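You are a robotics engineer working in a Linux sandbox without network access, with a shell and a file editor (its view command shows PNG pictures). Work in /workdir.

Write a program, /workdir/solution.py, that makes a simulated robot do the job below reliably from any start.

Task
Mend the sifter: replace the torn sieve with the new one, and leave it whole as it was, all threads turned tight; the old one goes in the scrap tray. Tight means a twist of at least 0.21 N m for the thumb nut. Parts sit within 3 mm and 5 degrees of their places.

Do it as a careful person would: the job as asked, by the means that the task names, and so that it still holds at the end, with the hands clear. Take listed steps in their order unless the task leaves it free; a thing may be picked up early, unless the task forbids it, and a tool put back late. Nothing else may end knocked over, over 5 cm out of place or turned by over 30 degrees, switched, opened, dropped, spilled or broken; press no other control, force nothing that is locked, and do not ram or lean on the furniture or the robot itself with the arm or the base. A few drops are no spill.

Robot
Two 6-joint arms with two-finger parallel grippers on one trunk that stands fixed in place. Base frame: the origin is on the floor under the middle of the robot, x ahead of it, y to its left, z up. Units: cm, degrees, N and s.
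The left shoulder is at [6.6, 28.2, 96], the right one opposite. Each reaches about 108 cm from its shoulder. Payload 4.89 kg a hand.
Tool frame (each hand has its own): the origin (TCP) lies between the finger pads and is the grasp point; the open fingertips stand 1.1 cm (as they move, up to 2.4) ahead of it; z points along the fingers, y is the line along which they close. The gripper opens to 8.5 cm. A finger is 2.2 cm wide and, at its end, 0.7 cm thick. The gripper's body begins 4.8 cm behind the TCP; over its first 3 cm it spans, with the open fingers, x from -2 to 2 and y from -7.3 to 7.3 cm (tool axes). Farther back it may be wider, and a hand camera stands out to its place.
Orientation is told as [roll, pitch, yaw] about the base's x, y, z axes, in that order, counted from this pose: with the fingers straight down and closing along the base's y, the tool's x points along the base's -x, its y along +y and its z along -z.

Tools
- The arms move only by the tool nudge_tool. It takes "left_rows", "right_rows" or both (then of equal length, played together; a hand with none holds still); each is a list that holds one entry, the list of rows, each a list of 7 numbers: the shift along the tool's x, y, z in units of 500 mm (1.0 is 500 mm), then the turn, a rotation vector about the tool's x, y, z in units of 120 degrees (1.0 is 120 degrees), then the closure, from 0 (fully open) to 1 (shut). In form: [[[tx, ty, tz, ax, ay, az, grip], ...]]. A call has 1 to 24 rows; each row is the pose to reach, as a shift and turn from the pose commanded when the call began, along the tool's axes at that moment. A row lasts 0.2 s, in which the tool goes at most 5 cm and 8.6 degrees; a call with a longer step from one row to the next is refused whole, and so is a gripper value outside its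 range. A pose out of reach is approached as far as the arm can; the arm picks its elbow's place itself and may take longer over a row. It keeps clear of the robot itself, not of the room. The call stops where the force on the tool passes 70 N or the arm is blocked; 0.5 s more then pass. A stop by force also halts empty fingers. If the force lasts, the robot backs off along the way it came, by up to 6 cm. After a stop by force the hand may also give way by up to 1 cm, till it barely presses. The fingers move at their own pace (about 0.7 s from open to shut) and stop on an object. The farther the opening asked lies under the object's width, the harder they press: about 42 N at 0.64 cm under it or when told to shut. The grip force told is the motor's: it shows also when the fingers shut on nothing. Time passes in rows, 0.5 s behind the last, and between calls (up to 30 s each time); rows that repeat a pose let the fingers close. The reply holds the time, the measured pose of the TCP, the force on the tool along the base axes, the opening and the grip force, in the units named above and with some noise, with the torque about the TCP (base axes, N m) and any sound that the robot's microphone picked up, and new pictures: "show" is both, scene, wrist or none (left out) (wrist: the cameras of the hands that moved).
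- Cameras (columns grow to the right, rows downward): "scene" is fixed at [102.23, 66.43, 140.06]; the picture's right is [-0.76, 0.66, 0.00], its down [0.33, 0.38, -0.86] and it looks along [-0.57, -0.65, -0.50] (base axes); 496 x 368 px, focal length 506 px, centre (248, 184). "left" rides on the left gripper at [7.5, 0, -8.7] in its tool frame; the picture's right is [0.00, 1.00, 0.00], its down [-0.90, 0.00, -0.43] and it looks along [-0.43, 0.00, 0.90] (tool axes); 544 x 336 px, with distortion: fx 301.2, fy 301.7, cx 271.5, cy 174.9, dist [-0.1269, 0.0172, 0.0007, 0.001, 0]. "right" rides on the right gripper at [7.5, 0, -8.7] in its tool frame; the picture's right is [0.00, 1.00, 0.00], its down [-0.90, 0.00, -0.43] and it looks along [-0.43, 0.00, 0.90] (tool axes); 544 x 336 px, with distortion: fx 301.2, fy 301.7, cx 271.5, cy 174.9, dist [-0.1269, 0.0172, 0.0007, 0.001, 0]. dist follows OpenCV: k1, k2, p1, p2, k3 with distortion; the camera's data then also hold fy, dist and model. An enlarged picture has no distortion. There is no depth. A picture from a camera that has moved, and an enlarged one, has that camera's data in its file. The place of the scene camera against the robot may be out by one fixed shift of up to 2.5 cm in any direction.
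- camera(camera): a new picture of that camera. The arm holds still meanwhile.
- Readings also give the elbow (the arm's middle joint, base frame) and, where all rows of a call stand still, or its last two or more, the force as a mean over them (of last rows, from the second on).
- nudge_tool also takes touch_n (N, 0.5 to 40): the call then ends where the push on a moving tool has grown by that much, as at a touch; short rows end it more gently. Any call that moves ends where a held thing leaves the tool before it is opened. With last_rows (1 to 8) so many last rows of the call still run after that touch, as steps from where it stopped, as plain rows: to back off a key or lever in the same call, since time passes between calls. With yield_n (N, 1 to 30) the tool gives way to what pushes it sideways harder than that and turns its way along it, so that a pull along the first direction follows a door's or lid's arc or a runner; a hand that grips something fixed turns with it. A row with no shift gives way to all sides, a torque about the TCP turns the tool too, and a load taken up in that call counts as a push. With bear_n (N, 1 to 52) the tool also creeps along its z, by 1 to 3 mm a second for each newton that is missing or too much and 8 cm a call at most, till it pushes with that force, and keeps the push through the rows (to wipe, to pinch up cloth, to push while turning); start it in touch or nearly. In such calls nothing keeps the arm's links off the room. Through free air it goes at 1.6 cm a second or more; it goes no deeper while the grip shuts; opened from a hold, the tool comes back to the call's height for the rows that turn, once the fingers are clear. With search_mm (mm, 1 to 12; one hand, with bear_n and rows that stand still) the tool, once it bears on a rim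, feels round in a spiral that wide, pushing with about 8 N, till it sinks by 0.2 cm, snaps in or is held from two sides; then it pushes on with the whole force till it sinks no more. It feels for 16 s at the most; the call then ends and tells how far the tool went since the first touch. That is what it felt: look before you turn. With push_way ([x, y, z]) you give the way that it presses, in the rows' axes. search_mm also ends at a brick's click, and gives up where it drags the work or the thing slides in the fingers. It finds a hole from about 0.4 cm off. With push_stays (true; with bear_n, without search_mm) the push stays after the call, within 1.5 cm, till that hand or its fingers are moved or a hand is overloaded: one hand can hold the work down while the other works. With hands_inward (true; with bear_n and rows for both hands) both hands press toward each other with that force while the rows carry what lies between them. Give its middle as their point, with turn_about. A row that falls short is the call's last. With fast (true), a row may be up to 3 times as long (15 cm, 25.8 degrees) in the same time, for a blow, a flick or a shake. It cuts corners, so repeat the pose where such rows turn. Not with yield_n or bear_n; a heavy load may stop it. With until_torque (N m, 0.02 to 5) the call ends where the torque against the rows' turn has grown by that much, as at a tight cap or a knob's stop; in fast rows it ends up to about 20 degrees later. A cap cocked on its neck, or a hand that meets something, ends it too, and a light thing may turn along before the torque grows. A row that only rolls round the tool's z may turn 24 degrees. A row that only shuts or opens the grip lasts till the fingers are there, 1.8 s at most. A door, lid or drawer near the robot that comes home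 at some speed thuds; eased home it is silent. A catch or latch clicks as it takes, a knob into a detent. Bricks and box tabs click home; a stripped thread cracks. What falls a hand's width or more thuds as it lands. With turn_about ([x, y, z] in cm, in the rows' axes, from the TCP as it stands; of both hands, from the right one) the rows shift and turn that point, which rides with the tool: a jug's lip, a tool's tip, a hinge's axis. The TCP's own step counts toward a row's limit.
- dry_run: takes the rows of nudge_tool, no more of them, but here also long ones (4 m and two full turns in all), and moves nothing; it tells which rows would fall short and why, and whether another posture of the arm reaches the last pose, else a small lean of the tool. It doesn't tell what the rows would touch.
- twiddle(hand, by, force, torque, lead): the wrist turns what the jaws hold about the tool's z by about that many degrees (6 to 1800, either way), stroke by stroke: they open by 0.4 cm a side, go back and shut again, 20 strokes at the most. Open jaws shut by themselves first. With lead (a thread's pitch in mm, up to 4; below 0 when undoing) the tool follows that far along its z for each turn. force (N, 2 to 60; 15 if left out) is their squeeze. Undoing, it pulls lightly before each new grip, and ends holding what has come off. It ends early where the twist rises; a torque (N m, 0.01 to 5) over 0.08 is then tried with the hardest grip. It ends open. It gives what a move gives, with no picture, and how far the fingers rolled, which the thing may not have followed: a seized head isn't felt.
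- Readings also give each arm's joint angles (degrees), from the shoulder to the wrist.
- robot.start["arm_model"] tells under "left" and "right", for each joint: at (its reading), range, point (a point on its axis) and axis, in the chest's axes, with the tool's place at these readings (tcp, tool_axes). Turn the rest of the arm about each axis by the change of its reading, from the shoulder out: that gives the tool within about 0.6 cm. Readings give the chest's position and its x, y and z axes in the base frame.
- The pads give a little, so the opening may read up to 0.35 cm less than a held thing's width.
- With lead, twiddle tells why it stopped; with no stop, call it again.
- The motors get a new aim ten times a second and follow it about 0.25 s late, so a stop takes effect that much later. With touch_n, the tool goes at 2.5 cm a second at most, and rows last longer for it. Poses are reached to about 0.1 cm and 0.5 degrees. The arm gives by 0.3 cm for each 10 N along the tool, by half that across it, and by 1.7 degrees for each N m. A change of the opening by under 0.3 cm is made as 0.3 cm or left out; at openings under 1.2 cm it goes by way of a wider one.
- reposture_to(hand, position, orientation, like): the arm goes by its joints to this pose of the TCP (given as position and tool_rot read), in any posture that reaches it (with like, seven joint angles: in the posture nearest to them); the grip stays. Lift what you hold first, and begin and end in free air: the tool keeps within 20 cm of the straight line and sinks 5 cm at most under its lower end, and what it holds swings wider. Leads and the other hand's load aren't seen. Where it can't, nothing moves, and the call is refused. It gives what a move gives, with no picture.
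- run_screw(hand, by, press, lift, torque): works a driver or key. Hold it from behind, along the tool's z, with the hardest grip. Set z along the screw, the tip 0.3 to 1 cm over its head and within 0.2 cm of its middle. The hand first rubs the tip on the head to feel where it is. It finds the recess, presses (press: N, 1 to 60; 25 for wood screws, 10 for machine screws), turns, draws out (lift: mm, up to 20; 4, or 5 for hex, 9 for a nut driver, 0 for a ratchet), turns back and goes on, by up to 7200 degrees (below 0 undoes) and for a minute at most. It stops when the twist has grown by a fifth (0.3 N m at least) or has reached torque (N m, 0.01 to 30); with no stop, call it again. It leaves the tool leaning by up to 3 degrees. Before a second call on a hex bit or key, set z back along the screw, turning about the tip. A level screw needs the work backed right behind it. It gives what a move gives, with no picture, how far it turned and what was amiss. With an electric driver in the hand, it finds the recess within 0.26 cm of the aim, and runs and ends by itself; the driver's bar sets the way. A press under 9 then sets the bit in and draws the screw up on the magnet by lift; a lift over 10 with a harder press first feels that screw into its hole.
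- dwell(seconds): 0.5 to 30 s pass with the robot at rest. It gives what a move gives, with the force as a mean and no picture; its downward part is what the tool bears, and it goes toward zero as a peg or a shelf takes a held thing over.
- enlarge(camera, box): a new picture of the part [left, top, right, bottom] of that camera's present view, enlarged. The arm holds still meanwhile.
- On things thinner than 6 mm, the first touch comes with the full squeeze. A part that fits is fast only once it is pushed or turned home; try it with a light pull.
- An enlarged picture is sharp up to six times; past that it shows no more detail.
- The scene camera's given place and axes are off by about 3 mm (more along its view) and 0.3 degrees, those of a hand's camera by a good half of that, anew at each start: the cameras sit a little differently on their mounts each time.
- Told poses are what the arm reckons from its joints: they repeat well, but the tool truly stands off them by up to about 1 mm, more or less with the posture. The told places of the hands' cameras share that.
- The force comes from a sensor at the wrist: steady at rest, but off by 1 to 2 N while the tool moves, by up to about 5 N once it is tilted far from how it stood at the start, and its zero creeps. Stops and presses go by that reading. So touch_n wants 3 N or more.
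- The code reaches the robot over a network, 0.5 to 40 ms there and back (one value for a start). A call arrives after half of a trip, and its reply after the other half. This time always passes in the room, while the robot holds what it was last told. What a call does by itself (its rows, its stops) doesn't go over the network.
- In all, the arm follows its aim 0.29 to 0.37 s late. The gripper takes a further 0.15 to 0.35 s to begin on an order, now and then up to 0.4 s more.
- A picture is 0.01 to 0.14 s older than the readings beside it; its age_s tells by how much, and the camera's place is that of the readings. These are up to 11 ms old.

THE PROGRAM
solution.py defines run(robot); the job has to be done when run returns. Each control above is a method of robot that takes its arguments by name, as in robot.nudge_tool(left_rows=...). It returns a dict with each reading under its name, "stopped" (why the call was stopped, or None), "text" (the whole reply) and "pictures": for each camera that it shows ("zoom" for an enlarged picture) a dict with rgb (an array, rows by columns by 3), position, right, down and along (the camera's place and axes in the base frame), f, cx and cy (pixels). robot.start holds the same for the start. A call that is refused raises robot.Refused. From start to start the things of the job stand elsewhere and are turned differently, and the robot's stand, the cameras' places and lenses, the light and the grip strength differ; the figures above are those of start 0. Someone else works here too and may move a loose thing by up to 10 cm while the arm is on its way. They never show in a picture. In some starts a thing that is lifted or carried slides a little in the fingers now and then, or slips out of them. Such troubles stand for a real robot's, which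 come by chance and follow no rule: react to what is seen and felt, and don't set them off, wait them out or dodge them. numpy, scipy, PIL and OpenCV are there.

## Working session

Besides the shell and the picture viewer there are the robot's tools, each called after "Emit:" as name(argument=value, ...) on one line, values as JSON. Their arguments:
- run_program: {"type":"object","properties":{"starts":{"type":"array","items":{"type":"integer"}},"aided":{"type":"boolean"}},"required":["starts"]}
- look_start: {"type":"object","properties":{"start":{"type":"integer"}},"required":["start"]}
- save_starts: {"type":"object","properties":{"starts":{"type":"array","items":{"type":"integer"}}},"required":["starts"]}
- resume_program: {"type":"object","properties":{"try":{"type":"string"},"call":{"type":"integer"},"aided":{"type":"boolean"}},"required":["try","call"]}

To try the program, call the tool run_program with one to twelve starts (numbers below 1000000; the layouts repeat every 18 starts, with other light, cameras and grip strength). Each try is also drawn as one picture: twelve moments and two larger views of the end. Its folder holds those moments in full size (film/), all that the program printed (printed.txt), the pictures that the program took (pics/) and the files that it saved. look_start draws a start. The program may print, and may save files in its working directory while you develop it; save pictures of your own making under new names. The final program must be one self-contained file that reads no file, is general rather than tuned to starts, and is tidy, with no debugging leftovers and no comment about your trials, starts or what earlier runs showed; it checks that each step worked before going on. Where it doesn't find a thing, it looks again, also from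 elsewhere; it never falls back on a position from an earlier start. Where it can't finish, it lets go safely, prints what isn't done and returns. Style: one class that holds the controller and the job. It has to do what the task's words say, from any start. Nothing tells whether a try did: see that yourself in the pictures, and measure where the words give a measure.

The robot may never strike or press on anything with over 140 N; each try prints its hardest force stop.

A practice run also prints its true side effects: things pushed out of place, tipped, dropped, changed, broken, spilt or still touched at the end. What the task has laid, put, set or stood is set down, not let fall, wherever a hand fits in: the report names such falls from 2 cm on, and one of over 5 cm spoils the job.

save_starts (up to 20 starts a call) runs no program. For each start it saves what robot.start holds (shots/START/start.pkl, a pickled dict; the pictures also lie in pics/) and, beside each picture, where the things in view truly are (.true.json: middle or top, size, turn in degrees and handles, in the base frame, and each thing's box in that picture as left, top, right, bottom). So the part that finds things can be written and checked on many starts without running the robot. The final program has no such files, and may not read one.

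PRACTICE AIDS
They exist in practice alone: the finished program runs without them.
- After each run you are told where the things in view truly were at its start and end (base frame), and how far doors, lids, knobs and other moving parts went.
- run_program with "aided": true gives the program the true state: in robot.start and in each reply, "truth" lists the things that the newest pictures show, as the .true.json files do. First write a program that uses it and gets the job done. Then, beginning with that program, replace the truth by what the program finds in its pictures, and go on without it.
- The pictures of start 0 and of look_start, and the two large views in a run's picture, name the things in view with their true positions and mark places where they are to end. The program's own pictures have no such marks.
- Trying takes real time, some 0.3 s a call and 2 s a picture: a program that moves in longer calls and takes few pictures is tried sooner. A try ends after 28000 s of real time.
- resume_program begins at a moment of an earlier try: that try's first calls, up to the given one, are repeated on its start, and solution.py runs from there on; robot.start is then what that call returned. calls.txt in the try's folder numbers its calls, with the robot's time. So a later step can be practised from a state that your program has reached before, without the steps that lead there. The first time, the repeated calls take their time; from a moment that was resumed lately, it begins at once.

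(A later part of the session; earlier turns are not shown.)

```bash
cd /workdir && cat src/7_vision.py src/8_geom.py; cat dev/trace.py dev/ed.py dev/off.py mk.sh
```

```text
    # ---- Pictures

    def _picture(self, points=None, hide_held=True):
        """A picture from the working hand's camera, enlarged round the given points if it pays."""
        arm, hand = self.arm, self._hand()
        camera = self._camera(arm.lens, hand @ arm.mount, hand)
        size = np.array(camera.free.shape[::-1])
        pixels = np.array([(0, 0), size]) if points is None else self._project(camera, points)
        low, high = (pixels.min(0) - 6).clip(0, size - 40), (pixels.max(0) + 6).clip(40, size)
        if all(high - low < 0.75 * size):
            box = np.r_[low, np.maximum(high, low + 40)].astype(int).tolist()
            picture = self.robot.enlarge(camera=arm.name, box=box)["pictures"]["zoom"]
        else:
            picture = self.robot.camera(camera=arm.name)["pictures"][arm.name]
        view = self._camera(picture, self._camera_pose(picture), hand, hide_held)
        rgb = picture["rgb"].astype(np.float32) / 255
        view.image = rgb / rgb.mean()
        view.hsv = cv2.cvtColor(cv2.GaussianBlur(rgb, (0, 0), 1.2), cv2.COLOR_RGB2HSV)
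        view.hsv[..., 0] = self._wrap(view.hsv[..., 0])
        return view

    @staticmethod
    def _camera_pose(picture):
        pose = np.eye(4)
        pose[:3] = np.c_[picture["right"], picture["down"], picture["along"], picture["position"]]
        return pose

    def _camera(self, lens, told, hand, hide_held=True):
        """A calibrated camera, with a mask of what the fingers and their load leave free."""
        view = SimpleNamespace(
            pose=told if self.arm.correction is None else told @ self.arm.correction,
            focal=np.array([lens["f"], lens.get("fy", lens["f"])]),
            centre=np.array([lens["cx"], lens["cy"]]), dist=lens.get("dist", np.zeros(5)),
            free=np.ones(lens["rgb"].shape[:2], np.uint8))
        inner = self._reading("grip_width") / 2
        tip = FINGERTIP - (inner / 3.9) ** 3
        for side in (-1, 1):
            for half, ys, zs in ((1.15, (inner - 0.05, inner + 1.0), (-tip, 2.0)),
                                 (1.3, (inner + 0.3, inner + 2.0), (0.8, 3.0)),
                                 (1.5, (inner + 0.8, 7.5), (3.0, 5.0))):
                box = [(x, side * y, z) for x in (-half, half) for y in ys for z in zs]
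                self._mask(view, self._apply(hand, box))
        if self.held and hide_held:
            self._mask(view, self._apply(hand @ inv(self.grip), self._hull(self.held.shape, 0.2)))
        return view

    def _centre_of(self, view, z):
        """The place at a height that the middle of a picture shows."""
        along, position = view.pose[:3, 2], view.pose[:3, 3]
        return self._pose(*position + along * (z - position[2]) / along[2])

    def _mask(self, view, points):
        outline = cv2.convexHull(np.int32(self._project(view, points).clip(-9999, 9999)))
        cv2.fillConvexPoly(view.free, outline, 0)

    @staticmethod
    def _project(view, points):
        local = (points - view.pose[:3, 3]) @ view.pose[:3, :3]
        depth = np.maximum(local[..., 2], 0.5)
        x, y = local[..., 0] / depth, local[..., 1] / depth
        k1, k2, p1, p2, k3 = view.dist
        r2 = x * x + y * y
        radial = 1 + r2 * (k1 + r2 * (k2 + r2 * k3))
        return view.centre + view.focal * np.stack(
            [x * radial + 2 * p1 * x * y + p2 * (r2 + 2 * x * x),
             y * radial + 2 * p2 * x * y + p1 * (r2 + 2 * y * y)], axis=-1)

    @staticmethod
    def _sample(image, pixels):
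        """Values of an image at the given pixels, and zero outside it."""
        grid = np.float32(pixels).clip(-9, 9999).reshape(-1, 2)
        padded = np.resize(grid, (len(grid) // 1024 + 1, 1024, 2))
        values = cv2.remap(np.float32(image), padded, None, cv2.INTER_LINEAR)
        return values.reshape(-1, *image.shape[2:])[:len(grid)].reshape(
            pixels.shape[:-1] + image.shape[2:])

    @staticmethod
    def _coloured(view, colour):
        return (cv2.inRange(view.hsv, *np.float32(colour)) > 0) & (view.free > 0)

    @staticmethod
    def _scale(view, pose):
        """Pixels to a centimetre at a place."""
        return view.focal[0] / math.dist(view.pose[:3, 3], pose[:3, 3])

    @staticmethod
    def _gradients(view, blur):
        """The colour structure tensor, scaled to the squared height of a step."""
        image = cv2.GaussianBlur(view.image, (0, 0), blur)
        gx, gy = (cv2.Sobel(image, -1, *order, scale=blur * 0.31) for order in ((1, 0), (0, 1)))
        return np.dstack([(gx * gx).mean(2), (gx * gy).mean(2), (gy * gy).mean(2)])

    def _edge_strength(self, tensor, pixels, normals):
        """Squared contrast across the given normals, and in all directions together."""
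        xx, xy, yy = np.moveaxis(self._sample(tensor, pixels), -1, 0)
        nx, ny = normals[..., 0], normals[..., 1]
        return np.maximum(xx * nx * nx + 2 * xy * nx * ny + yy * ny * ny, 0), xx + yy

    def _outline(self, view, shape, poses):
        """Pixels, normals and visibility of a shape's edge points at one pose or at many."""
        points = self._apply(poses, shape.edges[0])
        tangents, facing = (part @ poses[..., :3, :3].swapaxes(-1, -2) for part in shape.edges[1:])
        pixels = self._project(view, points)
        along = self._project(view, points + 0.01 * tangents) - pixels
        normals = along[..., ::-1] * (1, -1) / (norm(along, axis=-1)[..., None] + 1e-9)
        shown = (facing * (view.pose[:3, 3] - points)).sum(-1) >= 0
        return pixels, normals, shown & (self._sample(view.free, pixels) > 0.99)

    def _fit(self, view, shape, start, freedom, slack=None):
        """Pull a shape onto a picture's edges.

        freedom gives the expected error of start along and about its own axes (zero holds it).
        Returns the pose and the share of the outline that the picture bears out.
        """
        scale, free = self._scale(view, start), np.flatnonzero(freedom)
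        tensor = self._gradients(view, max(0.8, 0.02 * scale))
        noise, prior = max(0.6, 0.02 * scale), np.diag(np.take(freedom, free) ** -2.0)
        change, probe = np.zeros(6), np.diag([0.01] * 3 + [0.1] * 3)
        for shrink in (1.0, 1.0, 0.7, 0.5, 0.35, 0.25, 0.25):
            reach = max(2.5, (slack or 2 * shape.step) * scale * shrink)
            pose = start @ self._pose(*change)
            pixels, normals, shown = self._outline(view, shape, pose)
            offsets = np.arange(-math.ceil(reach) - 1, math.ceil(reach) + 2)
            across, total = self._edge_strength(
                tensor, pixels[:, None] + offsets[:, None] * normals[:, None], normals[:, None])
            height = np.sqrt(across)
            before, middle, after = height[:, :-2], height[:, 1:-1], height[:, 2:]
            peaks = (middle > before) & (middle >= after) & (across > 0.7 * total)[:, 1:-1]
            merit = peaks * np.minimum(middle, 0.4) * np.exp(-(offsets[1:-1] / reach) ** 2)
            best = np.arange(len(pixels)), merit.argmax(1)
            bend = np.minimum(before - 2 * middle + after, -1e-9)[best]
            error = offsets[1:-1][best[1]] + ((before - after)[best] / (2 * bend)).clip(-1, 1)
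            strength = middle[best] * peaks[best] * shown
            weight = strength ** 2 / (strength ** 2 + 0.01) / (1 + (2.5 * error / reach) ** 2)
            weight *= 20 / len(pixels) / noise ** 2
            nudged = np.array([start @ self._pose(*(change + probe[k])) for k in free])
            moved = self._project(view, self._apply(nudged, shape.edges[0])) - pixels
            slope = (moved * normals).sum(-1) / probe[free, free][:, None]
            change[free] += np.linalg.solve((slope * weight) @ slope.T + prior,
                                            (slope * weight) @ error - prior @ change[free])
        borne_out = (strength > 0.04) & (np.abs(error) < max(1.2, 0.07 * scale))
        return start @ self._pose(*change), borne_out.sum() / max(shown.sum(), 0.5 * len(shown))

    def _detect(self, view, shape, near, reach):
        """Upright things of a shape within reach of a pose and at its height, the clearest first."""
        x, y, z, _, _, yaw = self._values(near)
        step = max(shape.step, 1.2 / self._scale(view, near), reach / 130)
        line = np.arange(-reach, reach + step, step)
        shifts = np.stack(np.meshgrid(x + line, y + line, [z]), axis=-1).reshape(-1, 3)
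        colour = self._sample(self._coloured(view, shape.colour),
                              self._project(view, shifts[:, None] + shape.probes)).mean(1)
        shifts = shifts[colour > 0.6]
        half_turn = min(shape.period / 2, 6 * reach)
        tensor = self._gradients(view, max(0.8, 0.6 * step * self._scale(view, near)))
        scores, yaws = np.full(len(shifts), -1.0), np.zeros(len(shifts))
        for turn in np.arange(-half_turn, half_turn + 1, 3.0):
            for first in range(0, len(shifts), 4000):
                batch = slice(first, first + 4000)
                poses = np.tile(self._pose(yaw=yaw + turn), (len(shifts[batch]), 1, 1))
                poses[:, :3, 3] = shifts[batch]
                pixels, normals, shown = self._outline(view, shape, poses)
                across, total = self._edge_strength(tensor, pixels, normals)
                score = ((2 * across - total) / (total + 0.02) * shown).mean(1)
                yaws[batch][score > scores[batch]] = yaw + turn
                scores[batch] = np.maximum(score, scores[batch])
        found, freedom = [], (1.0, 1.0, 0, 0, 0, 5.0 if shape.period else 0)
        for _ in range(6):
            if not len(scores) or scores.max() < 0.1:
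                break
            best = scores.argmax()
            start = self._pose(*shifts[best], yaw=yaws[best])
            found.append(self._fit(view, shape, start, freedom, 2 * step))
            scores[norm(shifts - shifts[best], axis=1) < 0.5 * shape.radius + step] = -1
        return sorted((fit for fit in found if fit[1] >= CLEARLY_SEEN), key=lambda fit: -fit[1])

    # ---- Geometry

    @staticmethod
    def _pose(x=0.0, y=0.0, z=0.0, roll=0.0, pitch=0.0, yaw=0.0):
        pose = np.eye(4)
        pose[:3, :3] = Rotation.from_euler("xyz", (roll, pitch, yaw), degrees=True).as_matrix()
        pose[:3, 3] = x, y, z
        return pose

    @staticmethod
    def _values(pose):
        """The six numbers that _pose takes."""
        return np.r_[pose[:3, 3], Rotation.from_matrix(pose[:3, :3]).as_euler("xyz", degrees=True)]

    @staticmethod
    def _apply(pose, points):
        return np.asarray(points) @ pose[..., :3, :3].swapaxes(-1, -2) + pose[..., None, :3, 3]

    @staticmethod
    def _apart(first, second):
        """Level distance between two poses."""
        return math.dist(first[:2, 3], second[:2, 3])

    @staticmethod
    def _wrap(angle):
        return (angle + 180.0) % 360.0 - 180.0

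    @staticmethod
    def _at_height(pose, z):
        pose = pose.copy()
        pose[2, 3] = z
        return pose

    def _with_yaw(self, pose, yaw):
        """An upright pose at the same place."""
        return self._pose(*pose[:3, 3], yaw=yaw)

    @staticmethod
    def _ring(radius, z=0.0, count=36, x=0.0, facing=0):
        """Points, tangents and the side from which each shows (outward 1, inward -1, any 0)."""
        angle = np.linspace(0, 2 * np.pi, count, endpoint=False) + 0.1
        out = np.c_[np.cos(angle), np.sin(angle), np.zeros(count)]
        return np.array([out * radius + (x, 0, z), np.cross((0, 0, 1), out), out * facing])

    @staticmethod
    def _rectangle(half_x, half_y, corner, spacing):
        """The straight parts of a level rectangle, laid out as in _ring."""
        rows = []
        for along, length, width in (((1, 0, 0), half_x, half_y), ((0, 1, 0), half_y, half_x)):
            along, across = np.array(along), np.cross((0, 0, 1), along)
            for t in np.linspace(corner - length, length - corner, round(2 * length / spacing)):
                rows += [(along * t + across * side, along, (0, 0, 0)) for side in (-width, width)]
        return np.array(rows).swapaxes(0, 1)

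    def _make_shapes(self):
        """What each kind of thing looks like, the room that it takes and how it is gripped."""
        ring, rectangle = self._ring, self._rectangle

        def shape(edges, probes, colour, step, radius, height, period=0, centres=(0.0,), **grip):
            return SimpleNamespace(
                edges=np.concatenate(edges, axis=1), probes=probes[0], colour=colour, step=step,
                radius=radius, height=height, period=period, centres=centres, **grip)

        rim = [ring(5.0, 0, 48), ring(4.7, 0, 48), ring(4.7, -3.0, 48, facing=-1)]
        wall = dict(pinch=(4.85, -1.25), width=0.4, squeeze=0.0, opening=2.5)
        tip = [ring(0.275, 0, 24), ring(0.4, -0.125, 24, facing=-1)]
        holes = [ring(0.48, 0, 24, x) for x in (-ROD_OFFSET, ROD_OFFSET)]
        return {
            "nut": shape([ring(1.47), ring(0.41, 0, 24), ring(1.47, -1.15, 24, facing=1)],
                         ring(0.95, 0, 8), GREY, 0.12, 1.5, 1.6,
                         pinch=(0.0, -0.6), width=2.95, squeeze=2.6, opening=4.6),
            "bar": shape([rectangle(9.5, 1.3, 0.3, 0.8), *holes], ring(0.6, 0, 6), PALE, 0.25,
                         2.0, 1.4, 180, (-8.0, -4.0, 0.0, 4.0, 8.0),
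                         pinch=(0.0, -0.5), width=2.65, squeeze=2.15, opening=4.6),
            "lid": shape([ring(1.58), ring(5.05, -2.1, 48)], ring(0.8, 0, 8), GREY, 0.2, 5.05, 3.0,
                         pinch=(0.0, -0.8), width=3.0, squeeze=2.5, opening=4.8),
            "sieve": shape(rim, ring(1.5, -3.0, 8), GREY, 0.2, 5.0, 3.9, **wall),
            "torn sieve": shape(rim, ring(2.5, -3.0, 8), DULL, 0.2, 5.0, 3.9, **wall),
            "tray": shape([rectangle(7.5, 7.5, 1.5, 1.0)], ring(3.5, -2.6, 8), RED, 0.4,
                          9.5, 3.0, 90),
            "bare rod": shape([*tip, ring(0.8, -2.3, 24)], ring(0.1, 0, 3), GREY, 0.06, 0.8, 2.3),
            "rod in bar": shape([*tip, ring(0.5, -0.9, 24, facing=1)], ring(0.1, 0, 3), GREY,
                                0.06, 0.8, 0.9),
        }

    def _hull(self, shape, margin):
        """Points round the top and the bottom of a shape, in its own frame."""
        return np.concatenate([self._ring(shape.radius + margin, z, 12, x)[0]
                               for x in shape.centres for z in (0.0, -shape.height)])


def run(robot):
    SifterMender(robot).run()


# ======== dev tracer ========
import pickle as _pk, time as _tm, traceback as _tb
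_N = [0]; _D = [0]; _TR = {}
def _f(m, a):
    if isinstance(a, np.ndarray) and a.shape == (4, 4):
        v = m._values(a); return '<%.2f %.2f %.2f|%.1f %.1f %.1f>' % tuple(v)
    if isinstance(a, SimpleNamespace):
        if hasattr(a, 'name'): return a.name
        if hasattr(a, 'edges'): return [k for k, v in m.shapes.items() if v is a][0]
        if hasattr(a, 'low'): return '%s[%.0f,%.0f]' % (a.arm.name, a.low, a.high)
        return 'view%s' % getattr(a, 'n', '')
    if isinstance(a, (list, tuple)): return '(' + ','.join(_f(m, b) for b in a[:3]) + ')'
    if isinstance(a, (float, np.floating)): return '%.2f' % a
    return str(a)[:70]
def _wrapm(name, extra=None):
    old = getattr(SifterMender, name)
    def new(m, *a, **k):
        r = old(m, *a, **k)
        print('  %6.1f c%d %s(%s) -> %s %s' % (m.state['time'], m.robot.calls, name[1:], ' '.join(_f(m, b) for b in a), _f(m, r), extra(m) if extra else ''))
        return r
    setattr(SifterMender, name, new)
def _st(m):
    return '%s F%s T%s w%.2f/%.0f' % (_f(m, m._hand()), m._reading('contact_force'), m._reading('ft_torque')[2], m._reading('grip_width'), m._reading('grip_force'))
for _n in ('_close_on', '_turn', '_lower', '_set_down', '_lift', '_is_caught', '_swing_back'): _wrapm(_n, _st)
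_wrapm('_detect'); _wrapm('_set_stand'); _wrapm('_search')
_wrapm('_reserve', lambda m: [_f(m, t.spot) for t in m.things if t.spot is not None][-9:] if 0 else '')
_wrapm('_calibrate', lambda m: np.round(m._values(m.arm.correction), 3))
_og = SifterMender._gauge
def _gauge(m):
    g = m.grip; fits = []; of = m._fit
    m._fit = lambda *a, **k: (fits.append(of(*a, **k)), fits[-1])[1]
    _og(m); del m._fit
    print('  %6.1f GAUGE %s %s q%.2f/%.2f w%.2f' % (m.state['time'], m.held.name, _f(m, g @ inv(m.grip)), fits[0][1], max(f[1] for f in fits), m._reading('grip_width')))
SifterMender._gauge = _gauge
_op = SifterMender._picture
def _picture(m, points=None, hide_held=True):
    v = _op(m, points, hide_held); v.n = _N[0]; _N[0] += 1
    _pk.dump(dict(pic=m.robot.pic, pose=v.pose, free=v.free, hand=m._hand(), arm=m.arm.name, cal=m.arm.correction is not None, held=m.held and m.held.name, grip=m.grip, width=m._reading('grip_width'), truth=m.robot.truth), open('v%03d.pkl' % v.n, 'wb'))
    return v
SifterMender._picture = _picture
_od = SifterMender._detect
def _detect(m, view, shape, near, reach):
    r = _od(m, view, shape, near, reach)
    _TR.setdefault('det', []).append((view.n, _f(m, shape), near, reach, r)); _pk.dump(_TR, open('trace.pkl', 'wb'))
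    return r
SifterMender._detect = _detect
class _R:
    def __init__(s, r): s.r = r; s.start = r.start; s.Refused = r.Refused; s.calls = 0; s.truth = None
    def __getattr__(s, n):
        def call(**k):
            o = getattr(s.r, n)(**k); s.calls += 1
            if o.get('pictures'): s.pic = list(o['pictures'].values())[0]; s.truth = o.get('truth')
            odd = [l for l in o['text'].split('\n') if not l.startswith(('right_', 'left_', 'chest', 'time', 'left joints', 'right joints')) and 'as was asked' not in l and 'amount asked' not in l]
            if odd and n == 'nudge_tool': print('      c%d NOTE' % s.calls, [l[:200] for l in odd])
            return o
        return call
def run(robot):
    m = SifterMender(_R(robot))
    try: m.run()
    except Exception: print(_tb.format_exc())
    _TR.update(room=m.table_room); _pk.dump(_TR, open('trace.pkl', 'wb'))
import glob
def rep(old,new,count=1):
    hits=[(p,open(p).read()) for p in sorted(glob.glob('/workdir/src/*.py'))]
    hits=[(p,s) for p,s in hits if old in s]
    n=sum(s.count(old) for p,s in hits)
    assert n and (count==0 or n==count),(n,old)
    for p,s in hits: open(p,'w').write(s.replace(old,new))
def method(name,new):
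    """replace a whole method (with its decorator)"""
    import re
    for p in sorted(glob.glob('/workdir/src/*.py')):
        s=open(p).read()
        m=re.search(r'(    @staticmethod\n)?    def '+name+r'\(.*?(?=\n    @staticmethod\n|\n    def |\n\ndef |\Z)',s,re.S)
        if m:
            tail=s[m.end():]
            new=new.strip('\n')
            body=(new+'\n'+('\n' if not tail else '')) if new else ''
            open(p,'w').write(s[:m.start()]+body+(tail if new else tail[1:])); return
    raise KeyError(name)
import sys,pickle,json,time,numpy as np,cv2
sys.path.insert(0,'dev')
from types import SimpleNamespace
def build(parts):
    ns={}; exec(compile(''.join(open('src/'+p).read() for p in parts),'sol','exec'),ns); return ns
import glob,os
ns=build(sorted(os.path.basename(p) for p in glob.glob('src/*.py')))
M=ns['SifterMender']
def mk(state):
    m=M.__new__(M); m.state=state
    m.arms={h:SimpleNamespace(correction=np.eye(4)) for h in ('left','right')}
    m.shapes=m._make_shapes()
    m._hand=lambda h: m._pose(*m.state[h+'_position'],*m.state[h+'_tool_rot'])
    return m
def draw(m,view,rgb,items,k=2):
    im=rgb.copy(); im[view.free==0]=im[view.free==0]*.6+np.array([0,0,90])
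    im=cv2.resize(im,None,fx=k,fy=k,interpolation=cv2.INTER_CUBIC)
    for shape,pose,q in items:
        px,n,sh=m._outline(view,shape,pose)
        for p in px[sh]: cv2.circle(im,tuple(np.int32((p+.5)*k*16-8)),20,(0,255,0) if q>.7 else (255,0,255),-1,cv2.LINE_AA,4)
        c=m._project(view,pose[:3,3]); cv2.putText(im,'%.2f'%q,tuple(np.int32(c*k)+[8,0]),0,.6,(0,255,255),2)
    return im
def grid(ims,cols,name):
    h=max(i.shape[0] for i in ims); w=max(i.shape[1] for i in ims)
    W=np.zeros((h*-(-len(ims)//cols),w*cols,3),np.uint8)
    for k,i in enumerate(ims): W[k//cols*h:k//cols*h+i.shape[0],k%cols*w:k%cols*w+i.shape[1]]=i
    cv2.imwrite(name,W[:,:,::-1])
#!/bin/sh
cd /workdir; cat src/*.py > solution.py; [ "$1" = dev ] && cat dev/trace.py >> solution.py; python -c "import ast;ast.parse(open('solution.py').read())"; wc -l solution.py
```

```bash
cd /workdir && ls runs/012_start100 | head -60; cut -c1-230 runs/012_start100/printed.txt | head -150
```

```text
calls.txt
film
film.png
pics
printed.txt
solution.py
trace.pkl
v000.pkl
v001.pkl
v002.pkl
v003.pkl
v004.pkl
v005.pkl
v006.pkl
v007.pkl
v008.pkl
v009.pkl
v010.pkl
v011.pkl
v012.pkl
v013.pkl
v014.pkl
v015.pkl
v016.pkl
v017.pkl
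v018.pkl
v019.pkl
v020.pkl
v021.pkl
v022.pkl
v023.pkl
v024.pkl
v025.pkl
v026.pkl
     5.4 c3 detect(view0 nut <47.77 39.98 96.70|0.0 0.0 0.0> 35) -> ((<73.00 24.29 96.70|0.0 0.0 0.0>,0.58),(<74.81 28.84 96.70|0.0 0.0 0.0>,0.56)) 
     5.4 c3 detect(view0 sieve <55.77 39.99 79.90|0.0 0.0 0.0> 35) -> ((<57.95 35.75 79.90|0.0 0.0 0.0>,0.77)) 
     5.4 c3 detect(view0 tray <56.19 39.99 79.00|0.0 0.0 0.0> 35) -> () 
     9.1 c5 detect(view1 nut <68.85 50.17 96.70|0.0 0.0 0.0> 35) -> ((<76.56 18.08 96.70|0.0 0.0 0.0>,0.99)) 
     9.1 c5 detect(view1 sieve <76.85 50.18 79.90|0.0 0.0 0.0> 35) -> ((<58.10 35.84 79.90|0.0 0.0 0.0>,0.77)) 
     9.1 c5 detect(view1 tray <77.28 50.18 79.00|0.0 0.0 0.0> 35) -> () 
    12.7 c7 detect(view2 nut <80.80 30.11 96.70|0.0 0.0 0.0> 35) -> ((<76.50 18.23 96.70|0.0 0.0 0.0>,0.87)) 
    12.7 c7 detect(view2 sieve <88.76 30.17 79.90|0.0 0.0 0.0> 35) -> () 
    12.7 c7 detect(view2 tray <89.19 30.17 79.00|0.0 0.0 0.0> 35) -> ((<83.59 -1.40 79.00|0.0 0.0 46.0>,0.87)) 
    16.2 c9 detect(view3 nut <65.72 22.12 96.70|0.0 0.0 0.0> 35) -> ((<76.58 18.20 96.70|0.0 0.0 0.0>,0.92),(<60.57 19.42 96.70|0.0 0.0 0.0>,0.73)) 
    16.2 c9 detect(view3 sieve <73.67 22.18 79.90|0.0 0.0 0.0> 35) -> ((<57.93 35.65 79.90|0.0 0.0 0.0>,0.71)) 
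    16.2 c9 detect(view3 tray <74.10 22.18 79.00|0.0 0.0 0.0> 35) -> ((<83.55 -1.65 79.00|0.0 0.0 -44.6>,0.93),(<79.42 -5.81 79.00|0.0 0.0 46.0>,0.61)) 
    19.8 c11 detect(view4 nut <51.80 8.00 96.70|0.0 0.0 0.0> 35) -> ((<60.57 19.50 96.70|0.0 0.0 0.0>,0.94),(<76.59 18.29 96.70|0.0 0.0 0.0>,0.82)) 
    19.8 c11 detect(view4 sieve <59.87 7.99 79.90|0.0 0.0 0.0> 35) -> ((<57.88 35.63 79.90|0.0 0.0 0.0>,0.82)) 
    19.8 c11 detect(view4 tray <60.30 7.99 79.00|0.0 0.0 0.0> 35) -> ((<83.22 -1.84 79.00|0.0 0.0 44.0>,0.77)) 
    24.2 c13 detect(view5 nut <70.95 0.04 96.70|0.0 0.0 0.0> 35) -> ((<76.53 18.31 96.70|0.0 0.0 0.0>,0.97),(<60.52 19.54 96.70|0.0 0.0 0.0>,0.85)) 
    24.2 c13 detect(view5 sieve <78.97 0.07 79.90|0.0 0.0 0.0> 35) -> ((<58.18 35.58 79.90|0.0 0.0 0.0>,0.62)) 
    24.2 c13 detect(view5 tray <79.40 0.07 79.00|0.0 0.0 0.0> 35) -> ((<82.94 -1.48 79.00|0.0 0.0 -44.8>,0.90)) 
    24.2 c13 set_stand(<68.56 18.79 0.00|0.0 0.0 -5.1>) -> None 
    24.2 c13 reserve(first nut (left)) -> None 
    24.2 c13 reserve(second nut (left)) -> None 
    24.2 c13 reserve(clamp bar (left)) -> None 
    24.2 c13 reserve(upper sieve (left)) -> None 
    24.2 c13 reserve(lid (left)) -> None 
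Done: find the sifter, the new sieve and the tray
    30.3 c16 detect(view6 nut <60.60 19.50 96.70|0.0 0.0 -169.4> 1.50) -> ((<60.62 19.49 96.70|0.0 0.0 -169.4>,0.87)) 
    35.5 c18 detect(view7 nut <60.62 19.49 96.70|0.0 0.0 -169.4> 1.00) -> ((<60.25 19.85 96.70|0.0 0.0 -169.4>,0.83)) 
    38.1 c20 detect(view8 nut <60.62 19.49 96.70|0.0 0.0 -169.4> 1.00) -> ((<60.46 19.85 96.70|0.0 0.0 -169.4>,0.83)) 
    41.2 c22 detect(view9 nut <60.62 19.49 96.70|0.0 0.0 -169.4> 1.00) -> ((<60.64 19.69 96.70|0.0 0.0 -169.4>,0.89)) 
    45.3 c24 detect(view10 nut <60.62 19.49 96.70|0.0 0.0 -169.4> 1.00) -> ((<60.43 19.32 96.70|0.0 0.0 -169.4>,0.89)) 
    48.5 c26 detect(view11 nut <60.62 19.49 96.70|0.0 0.0 -169.4> 1.00) -> ((<60.21 19.45 96.70|0.0 0.0 -169.4>,0.86)) 
    51.1 c28 detect(view12 nut <60.62 19.49 96.70|0.0 0.0 -169.4> 1.00) -> ((<60.11 19.63 96.70|0.0 0.0 -169.4>,0.80)) 
    51.1 c28 calibrate(first nut) -> None [ 0.14  -0.19   0.109  0.106 -0.111  0.068]
    52.8 c30 detect(view13 nut <60.62 19.49 96.70|0.0 0.0 -169.4> 1.50) -> ((<60.36 19.61 96.70|0.0 0.0 -169.4>,0.93)) 
    56.2 c32 lower(<60.36 19.61 97.90|0.0 0.0 -169.4>) -> 0.01 <60.41 19.61 97.91|-0.2 -0.2 -169.6> F[-0.3, 0.5, -0.2] T0.0 w4.63/0
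    59.1 c34 close_on(first nut 0.00) -> None <60.41 19.60 97.92|-0.1 -0.2 -169.6> F[-0.2, -0.7, 0.4] T0.0 w2.89/35
    62.5 c35 turn(first nut <0.00 0.00 1.20|0.0 0.0 0.0> 320.00) -> False <60.37 19.57 98.01|0.0 0.2 150.5> F[0.7, -2.4, -0.4] T-0.04 w2.89/35
    64.0 c36 is_caught(-0.01) -> True <60.37 19.57 98.01|0.0 0.2 150.4> F[-0.4, 0.0, -6.0] T0.02 w2.89/35
    69.3 c38 turn(first nut <0.00 0.00 1.20|0.0 0.0 0.0> -319.80) -> False <60.32 19.63 98.16|-0.1 -0.3 -169.2> F[0.1, 0.6, -0.1] T-0.01 w4.11/0
    70.4 c39 swing_back(first nut left[-169,151] -169.40) -> None <60.43 19.56 98.00|-0.1 0.1 -169.7> F[-0.1, 0.4, 0.2] T0.01 w4.11/0
    72.0 c40 close_on(first nut 2.60) -> None <60.43 19.61 98.01|-0.1 0.1 -169.7> F[-0.1, 0.6, 0.1] T-0.01 w2.96/20
    75.5 c41 turn(first nut <0.00 0.00 1.20|0.0 0.0 0.0> 320.00) -> False <60.41 19.53 98.15|0.1 0.1 150.5> F[1.0, -2.7, -0.1] T-0.02 w2.96/20
    77.0 c42 is_caught(-0.01) -> True <60.41 19.56 98.16|0.2 0.2 150.7> F[1.4, -2.2, -4.3] T-0.04 w2.96/20
    82.3 c44 turn(first nut <0.00 0.00 1.20|0.0 0.0 0.0> -320.20) -> False <60.39 19.59 98.35|0.2 0.4 -169.8> F[-0.1, 0.6, -0.3] T-0.01 w4.21/0
    83.3 c45 swing_back(first nut left[-169,151] -169.40) -> None <60.39 19.58 98.14|-0.3 -0.2 -169.2> F[-0.1, 0.7, 0.1] T0.0 w4.21/0
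    84.8 c46 close_on(first nut 2.60) -> None <60.39 19.59 98.14|-0.2 -0.2 -169.2> F[0.1, 0.6, 0.0] T0.0 w2.99/20
    88.2 c47 turn(first nut <0.00 0.00 1.20|0.0 0.0 0.0> 320.00) -> False <60.39 19.58 98.24|0.3 -0.1 151.0> F[0.7, -2.6, 0.0] T-0.03 w2.99/20
    89.7 c48 is_caught(-0.01) -> True <60.39 19.57 98.24|0.3 -0.1 150.9> F[-0.3, 0.1, -6.3] T0.03 w2.99/20
    95.0 c50 turn(first nut <0.00 0.00 1.20|0.0 0.0 0.0> -320.30) -> False <60.33 19.58 98.42|-0.1 -0.2 -169.5> F[0.1, 0.6, -0.2] T-0.01 w4.21/0
    96.1 c51 swing_back(first nut left[-169,151] -169.40) -> None <60.46 19.62 98.22|-0.2 -0.1 -169.5> F[0.0, 0.3, 0.0] T-0.01 w4.21/0
    97.7 c52 close_on(first nut 2.60) -> None <60.46 19.61 98.23|-0.1 -0.1 -169.5> F[0.0, -0.3, 0.0] T0.0 w2.89/21
   101.2 c53 turn(first nut <0.00 0.00 1.20|0.0 0.0 0.0> 320.00) -> False <60.41 19.62 98.35|0.1 0.2 150.7> F[0.9, -2.6, -0.1] T-0.03 w2.89/20
   102.6 c54 is_caught(-0.01) -> True <60.41 19.61 98.35|0.0 0.2 150.6> F[-0.3, 0.0, -6.1] T0.02 w2.89/20
   108.0 c56 turn(first nut <0.00 0.00 1.20|0.0 0.0 0.0> -320.00) -> False <60.38 19.65 98.53|-0.2 -0.2 -169.5> F[-0.2, 0.7, 0.1] T0.0 w4.11/0
   109.0 c57 swing_back(first nut left[-169,151] -169.40) -> None <60.36 19.67 98.35|0.1 0.2 -169.4> F[0.2, 0.3, -0.6] T0.0 w4.11/0
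   110.7 c58 close_on(first nut 2.60) -> None <60.36 19.67 98.35|0.0 0.2 -169.4> F[-0.5, 0.8, -0.3] T0.01 w2.99/20
   114.1 c59 turn(first nut <0.00 0.00 1.20|0.0 0.0 0.0> 320.00) -> False <60.34 19.64 98.45|0.1 0.1 150.7> F[0.1, 1.0, -0.3] T-0.05 w2.99/20
   115.6 c60 is_caught(-0.01) -> True <60.35 19.64 98.46|0.0 0.1 150.7> F[-0.4, 0.2, -6.0] T-0.01 w2.99/21
   120.9 c62 turn(first nut <0.00 0.00 1.20|0.0 0.0 0.0> -320.10) -> False <60.34 19.64 98.72|0.3 0.1 -169.7> F[-0.3, -0.1, -0.3] T0.0 w4.21/0
   122.0 c63 swing_back(first nut left[-169,151] -169.40) -> None <60.32 19.63 98.38|-0.2 0.1 -169.1> F[-0.2, 0.2, 0.0] T0.0 w4.21/0
   123.5 c64 close_on(first nut 2.60) -> None <60.32 19.65 98.38|-0.3 0.1 -169.1> F[-1.6, 3.5, 0.6] T0.0 w2.96/20
   126.9 c65 turn(first nut <0.00 0.00 1.20|0.0 0.0 0.0> 320.00) -> False <60.34 19.61 98.51|0.0 -0.1 150.7> F[-0.1, 1.8, 0.5] T-0.03 w2.96/21
   128.4 c66 is_caught(-0.01) -> True <60.34 19.55 98.53|0.0 -0.2 150.8> F[-2.4, -0.4, -4.6] T0.03 w2.96/20
   134.1 c68 turn(first nut <0.00 0.00 1.20|0.0 0.0 0.0> -320.20) -> False <60.37 19.56 98.71|0.0 0.2 -169.3> F[0.3, -0.4, -0.4] T0.0 w4.21/0
   135.2 c69 swing_back(first nut left[-169,151] -169.40) -> None <60.35 19.68 98.61|0.1 -0.2 -169.7> F[-0.1, 0.0, -0.3] T0.0 w4.21/0
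   137.0 c70 close_on(first nut 2.60) -> None <60.35 19.64 98.62|0.1 -0.2 -169.7> F[-0.3, 0.0, -0.2] T0.0 w2.89/20
   140.5 c71 turn(first nut <0.00 0.00 1.20|0.0 0.0 0.0> 320.00) -> False <60.38 19.60 98.73|0.0 -0.4 150.3> F[-0.2, -0.3, -0.4] T-0.01 w2.89/21
   143.4 c73 is_caught(-0.01) -> False <60.38 19.61 99.11|0.1 -0.5 150.3> F[0.1, 0.4, -0.7] T-0.01 w2.89/20
   146.1 c75 lift() -> None <60.37 19.60 100.48|0.1 -0.5 150.3> F[-0.1, 0.2, -0.3] T-0.01 w2.89/20
   149.7 GAUGE first nut <-0.04 -0.04 0.07|0.1 -0.8 0.0> q1.00/1.00 w2.89
   159.1 c80 lower(<77.94 35.98 78.73|-0.1 0.8 160.0> 0.80 1.20) -> 0.06 <77.96 36.00 78.79|-0.3 0.8 160.2> F[-0.2, 0.0, 0.3] T0.0 w2.89/20
   159.1 c80 set_down(<78.00 36.00 77.60|0.0 0.0 160.0>) -> 0.06 <77.96 36.00 78.79|-0.3 0.8 160.2> F[-0.2, 0.0, 0.3] T0.0 w2.89/20
Done: unscrew the first nut
   174.6 c86 detect(view15 nut <76.53 18.08 96.70|0.0 0.0 -168.5> 1.50) -> ((<76.24 18.43 96.70|0.0 0.0 -168.5>,0.94)) 
   177.9 c88 lower(<76.24 18.43 97.90|0.0 0.0 -168.5>) -> 0.02 <76.25 18.38 97.92|0.2 0.1 -168.9> F[-0.1, 0.1, -0.2] T0.0 w4.63/0
   180.8 c90 close_on(second nut 0.00) -> None <76.25 18.39 97.93|0.2 0.1 -168.9> F[-0.4, 0.8, -0.1] T0.02 w2.89/35
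   184.3 c91 turn(second nut <0.00 0.00 1.20|0.0 0.0 0.0> 320.00) -> False <76.24 18.39 98.05|0.2 0.0 151.3> F[0.0, 0.2, -0.1] T-0.03 w2.89/34
   185.8 c92 is_caught(-0.29) -> True <76.24 18.39 98.05|0.2 0.0 151.4> F[-0.8, -0.1, -5.9] T0.01 w2.89/35
   191.1 c94 turn(second nut <0.00 0.00 1.20|0.0 0.0 0.0> -319.76) -> False <76.24 18.39 98.26|0.1 0.1 -168.5> F[-0.3, 0.3, -0.9] T-0.01 w4.11/0
   192.1 c95 swing_back(second nut left[-168,152] -168.46) -> None <76.19 18.48 97.96|0.2 0.1 -168.3> F[0.0, 0.5, -0.2] T0.0 w4.11/0
   193.6 c96 close_on(second nut 2.60) -> None <76.22 18.43 97.98|0.0 0.1 -168.3> F[0.0, -0.3, 0.1] T-0.02 w2.99/20
   197.1 c97 turn(second nut <0.00 0.00 1.20|0.0 0.0 0.0> 320.00) -> False <76.23 18.44 98.10|0.1 0.2 151.5> F[-0.4, 0.7, -0.2] T-0.03 w2.99/20
   198.5 c98 is_caught(-0.29) -> True <76.23 18.44 98.10|0.0 0.1 151.5> F[-0.7, 0.1, -5.9] T0.01 w2.99/20
   204.2 c100 turn(second nut <0.00 0.00 1.20|0.0 0.0 0.0> -319.96) -> False <76.25 18.42 98.33|0.0 -0.1 -168.3> F[0.1, 0.0, -0.1] T-0.01 w4.21/0
   205.3 c101 swing_back(second nut left[-168,152] -168.46) -> None <76.25 18.45 98.12|0.0 -0.1 -168.3> F[-0.2, 0.1, -0.2] T0.0 w4.21/0
   206.8 c102 close_on(second nut 2.60) -> None <76.25 18.45 98.13|0.0 0.0 -168.3> F[-0.4, 0.0, 0.0] T-0.01 w2.96/20
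   210.2 c103 turn(second nut <0.00 0.00 1.20|0.0 0.0 0.0> 320.00) -> False <76.26 18.43 98.24|-0.1 0.1 151.4> F[0.2, -0.3, 0.4] T-0.03 w2.96/21
   213.1 c105 is_caught(-0.29) -> True <76.26 18.44 98.26|-0.1 -0.0 151.4> F[-1.6, 0.4, -9.1] T0.03 w2.96/20
   218.9 c107 turn(second nut <0.00 0.00 1.20|0.0 0.0 0.0> -319.86) -> False <76.24 18.48 98.60|0.1 -0.1 -168.3> F[-0.1, -0.2, -0.5] T-0.01 w4.21/0
   219.9 c108 swing_back(second nut left[-168,152] -168.46) -> None <76.27 18.49 98.19|0.1 -0.1 -168.3> F[-0.5, 0.1, -0.5] T0.02 w4.21/0
   221.6 c109 close_on(second nut 2.60) -> None <76.27 18.47 98.20|0.1 0.0 -168.3> F[-0.5, 0.2, -0.1] T-0.01 w2.91/20
   225.2 c110 turn(second nut <0.00 0.00 1.20|0.0 0.0 0.0> 320.00) -> False <76.26 18.43 98.32|0.0 0.0 151.5> F[-0.5, 0.2, -0.4] T-0.03 w2.91/20
   226.7 c111 is_caught(-0.29) -> True <76.26 18.43 98.33|0.0 -0.1 151.5> F[-0.5, -0.2, -6.0] T-0.03 w2.91/20
   232.2 c113 turn(second nut <0.00 0.00 1.20|0.0 0.0 0.0> -319.96) -> False <76.21 18.41 98.53|-0.1 0.1 -168.7> F[-0.1, 0.1, 0.1] T0.0 w4.11/0
   233.3 c114 swing_back(second nut left[-168,152] -168.46) -> None <76.21 18.44 98.31|-0.1 0.1 -168.1> F[0.0, 0.1, 0.1] T0.0 w4.11/0
   234.9 c115 close_on(second nut 2.60) -> None <76.22 18.45 98.32|-0.1 0.1 -168.1> F[-0.4, 0.1, -0.3] T0.0 w2.99/20
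   238.4 c116 turn(second nut <0.00 0.00 1.20|0.0 0.0 0.0> 320.00) -> False <76.21 18.47 98.45|0.0 -0.2 151.9> F[-1.1, 2.7, -0.1] T-0.03 w2.99/20
   239.8 c117 is_caught(-0.29) -> True <76.21 18.47 98.45|0.1 -0.2 151.7> F[-0.6, 0.2, -6.4] T0.04 w2.99/20
   245.6 c119 turn(second nut <0.00 0.00 1.20|0.0 0.0 0.0> -320.16) -> False <76.26 18.39 98.68|0.1 -0.1 -168.3> F[-0.2, 0.0, -0.3] T0.0 w4.21/0
   246.6 c120 swing_back(second nut left[-168,152] -168.46) -> None <76.20 18.49 98.49|0.1 0.4 -168.7> F[-0.3, 0.2, -0.4] T0.01 w4.21/0
   248.1 c121 close_on(second nut 2.60) -> None <76.24 18.46 98.52|-0.3 0.3 -168.7> F[-0.4, -0.1, 2.2] T0.01 w2.96/20
   251.6 c122 turn(second nut <0.00 0.00 1.20|0.0 0.0 0.0> 320.00) -> False <76.24 18.50 98.60|0.0 0.0 151.4> F[-0.1, 0.3, 1.5] T-0.03 w2.96/20
   254.5 c124 is_caught(-0.29) -> True <76.23 18.50 98.62|-0.1 -0.0 151.4> F[-1.9, -0.1, -9.0] T0.02 w2.96/20
   260.2 c126 turn(second nut <0.00 0.00 1.20|0.0 0.0 0.0> -319.86) -> False <76.22 18.50 98.94|0.0 0.3 -168.4> F[-0.6, 0.2, -0.4] T0.0 w4.21/0
   261.3 c127 swing_back(second nut left[-168,152] -168.46) -> None <76.26 18.36 98.58|0.0 -0.2 -168.3> F[-0.5, -0.1, -0.3] T0.0 w4.21/0
   262.9 c128 close_on(second nut 2.60) -> None <76.27 18.41 98.59|0.0 -0.2 -168.3> F[-0.5, 0.1, -0.8] T-0.01 w2.91/20
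   266.4 c129 turn(second nut <0.00 0.00 1.20|0.0 0.0 0.0> 320.00) -> False <76.23 18.41 98.67|0.2 0.0 151.5> F[-0.2, 0.3, -0.7] T0.0 w2.91/20
   269.3 c131 is_caught(-0.29) -> False <76.24 18.43 99.04|0.2 0.0 151.5> F[-0.5, 0.2, -0.8] T0.0 w2.91/21
   272.0 c133 lift() -> None <76.27 18.42 100.58|0.2 0.0 151.5> F[-0.4, -0.2, -0.6] T-0.02 w2.91/20
   275.5 GAUGE second nut <-0.10 -0.05 0.05|-0.0 -1.0 -0.0> q0.98/0.98 w2.91
   283.1 c138 lower(<83.87 32.00 78.75|0.0 1.0 160.0> 0.80 1.20) -> 0.04 <83.84 32.01 78.79|0.1 1.0 160.4> F[-0.6, -0.1, 0.3] T0.02 w2.91/20
   283.1 c138 set_down(<84.00 32.00 77.60|0.0 0.0 160.0>) -> 0.04 <83.84 32.01 78.79|0.1 1.0 160.4> F[-0.6, -0.1, 0.3] T0.02 w2.91/20
Done: unscrew the second nut
   293.8 c144 detect(view17 bar <68.56 18.79 95.10|0.0 0.0 -5.1> 1.50) -> ((<68.39 19.04 95.10|0.0 0.0 -4.6>,0.68),(<67.34 19.12 95.10|0.0 0.0 -4.5>,0.59),(<69.32 18.97 95.10|0.0 0.0 -4.5>,0.56)) 
   297.9 c146 lower(<68.39 19.04 96.40|0.0 0.0 -4.6>) -> 0.01 <68.40 19.02 96.41|0.2 -0.2 -4.2> F[-0.4, -0.1, -0.3] T0.01 w4.63/0
   300.6 c147 close_on(clamp bar 2.15) -> None <68.40 19.02 96.40|0.2 -0.2 -4.2> F[-0.3, -0.2, -0.2] T0.0 w2.60/17
   303.9 c149 lift() -> None <68.39 19.07 100.37|0.2 -0.2 -4.2> F[0.0, 0.0, -1.2] T-0.01 w2.60/17
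   307.2 GAUGE clamp bar <-0.10 0.03 -0.08|-0.0 1.1 -0.3> q0.98/0.98 w2.60
   321.0 c154 lower(<47.99 22.93 78.78|0.0 -1.1 -74.7> 0.80 1.20) -> -0.09 <48.00 22.91 78.69|0.2 -1.1 -74.4> F[-0.2, 0.0, -0.1] T0.0 w2.60/17
   321.0 c154 set_down(<48.00 23.00 77.40|0.0 0.0 -75.0>) -> -0.09 <48.00 22.91 78.69|0.2 -1.1 -74.4> F[-0.2, 0.0, -0.1] T0.0 w2.60/17
Done: take off the clamp bar
   329.1 c159 detect(view19 lid <68.56 18.79 93.70|0.0 0.0 -5.1> 1.50) -> () 
   330.6 c161 detect(view20 bare rod <60.60 19.50 96.00|0.0 0.0 -5.1> 1.00) -> ((<60.35 19.66 96.00|0.0 0.0 -5.1>,0.75)) 
   332.6 c163 detect(view21 bare rod <76.53 18.08 96.00|0.0 0.0 -5.1> 1.00) -> ((<76.25 18.47 96.00|0.0 0.0 -5.1>,0.78)) 
   332.6 c163 set_stand(<68.30 19.07 0.00|0.0 0.0 -4.3>) -> None 
   334.2 c165 detect(view22 lid <68.30 19.07 93.70|0.0 0.0 -4.3> 1.50) -> () 
   335.7 c167 detect(view23 lid <68.30 19.07 79.00|0.0 0.0 -4.3> 16) -> () 
   340.5 c169 detect(view24 lid <68.30 19.07 79.00|0.0 0.0 -4.3> 16) -> () 
   349.0 c172 detect(view25 lid <68.30 19.07 79.00|0.0 0.0 -4.3> 16) -> () 
   353.9 c174 detect(view26 lid <55.95 40.22 79.00|0.0 0.0 0.0> 35) -> ((<59.10 35.55 79.00|0.0 0.0 0.0>,0.57)) 
   353.9 c174 search(lid) -> None 
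Trying again to take off the lid: no grip suits the lid and its spot
   353.9 c174 reserve(lid (left)) -> None 
Trying again to take off the lid: no grip suits the lid and its spot
   353.9 c174 reserve(lid (left)) -> None 
Trying again to take off the lid: no grip suits the lid and its spot
   353.9 c174 reserve(lid (left)) -> None 
Trying again to take off the lid: no grip suits the lid and its spot
   353.9 c174 reserve(lid (left)) -> None 
Trying again to take off the lid: no grip suits the lid and its spot
   353.9 c174 reserve(lid (left)) -> None 
Trying again to take off the lid: no grip suits the lid and its spot
Giving up: could not take off the lid. Not done: take off the lid; take off the upper sieve; put the torn sieve in the tray; put on the new sieve; put on the upper sieve; put on the lid; put on the clamp bar; screw the first nut t
```

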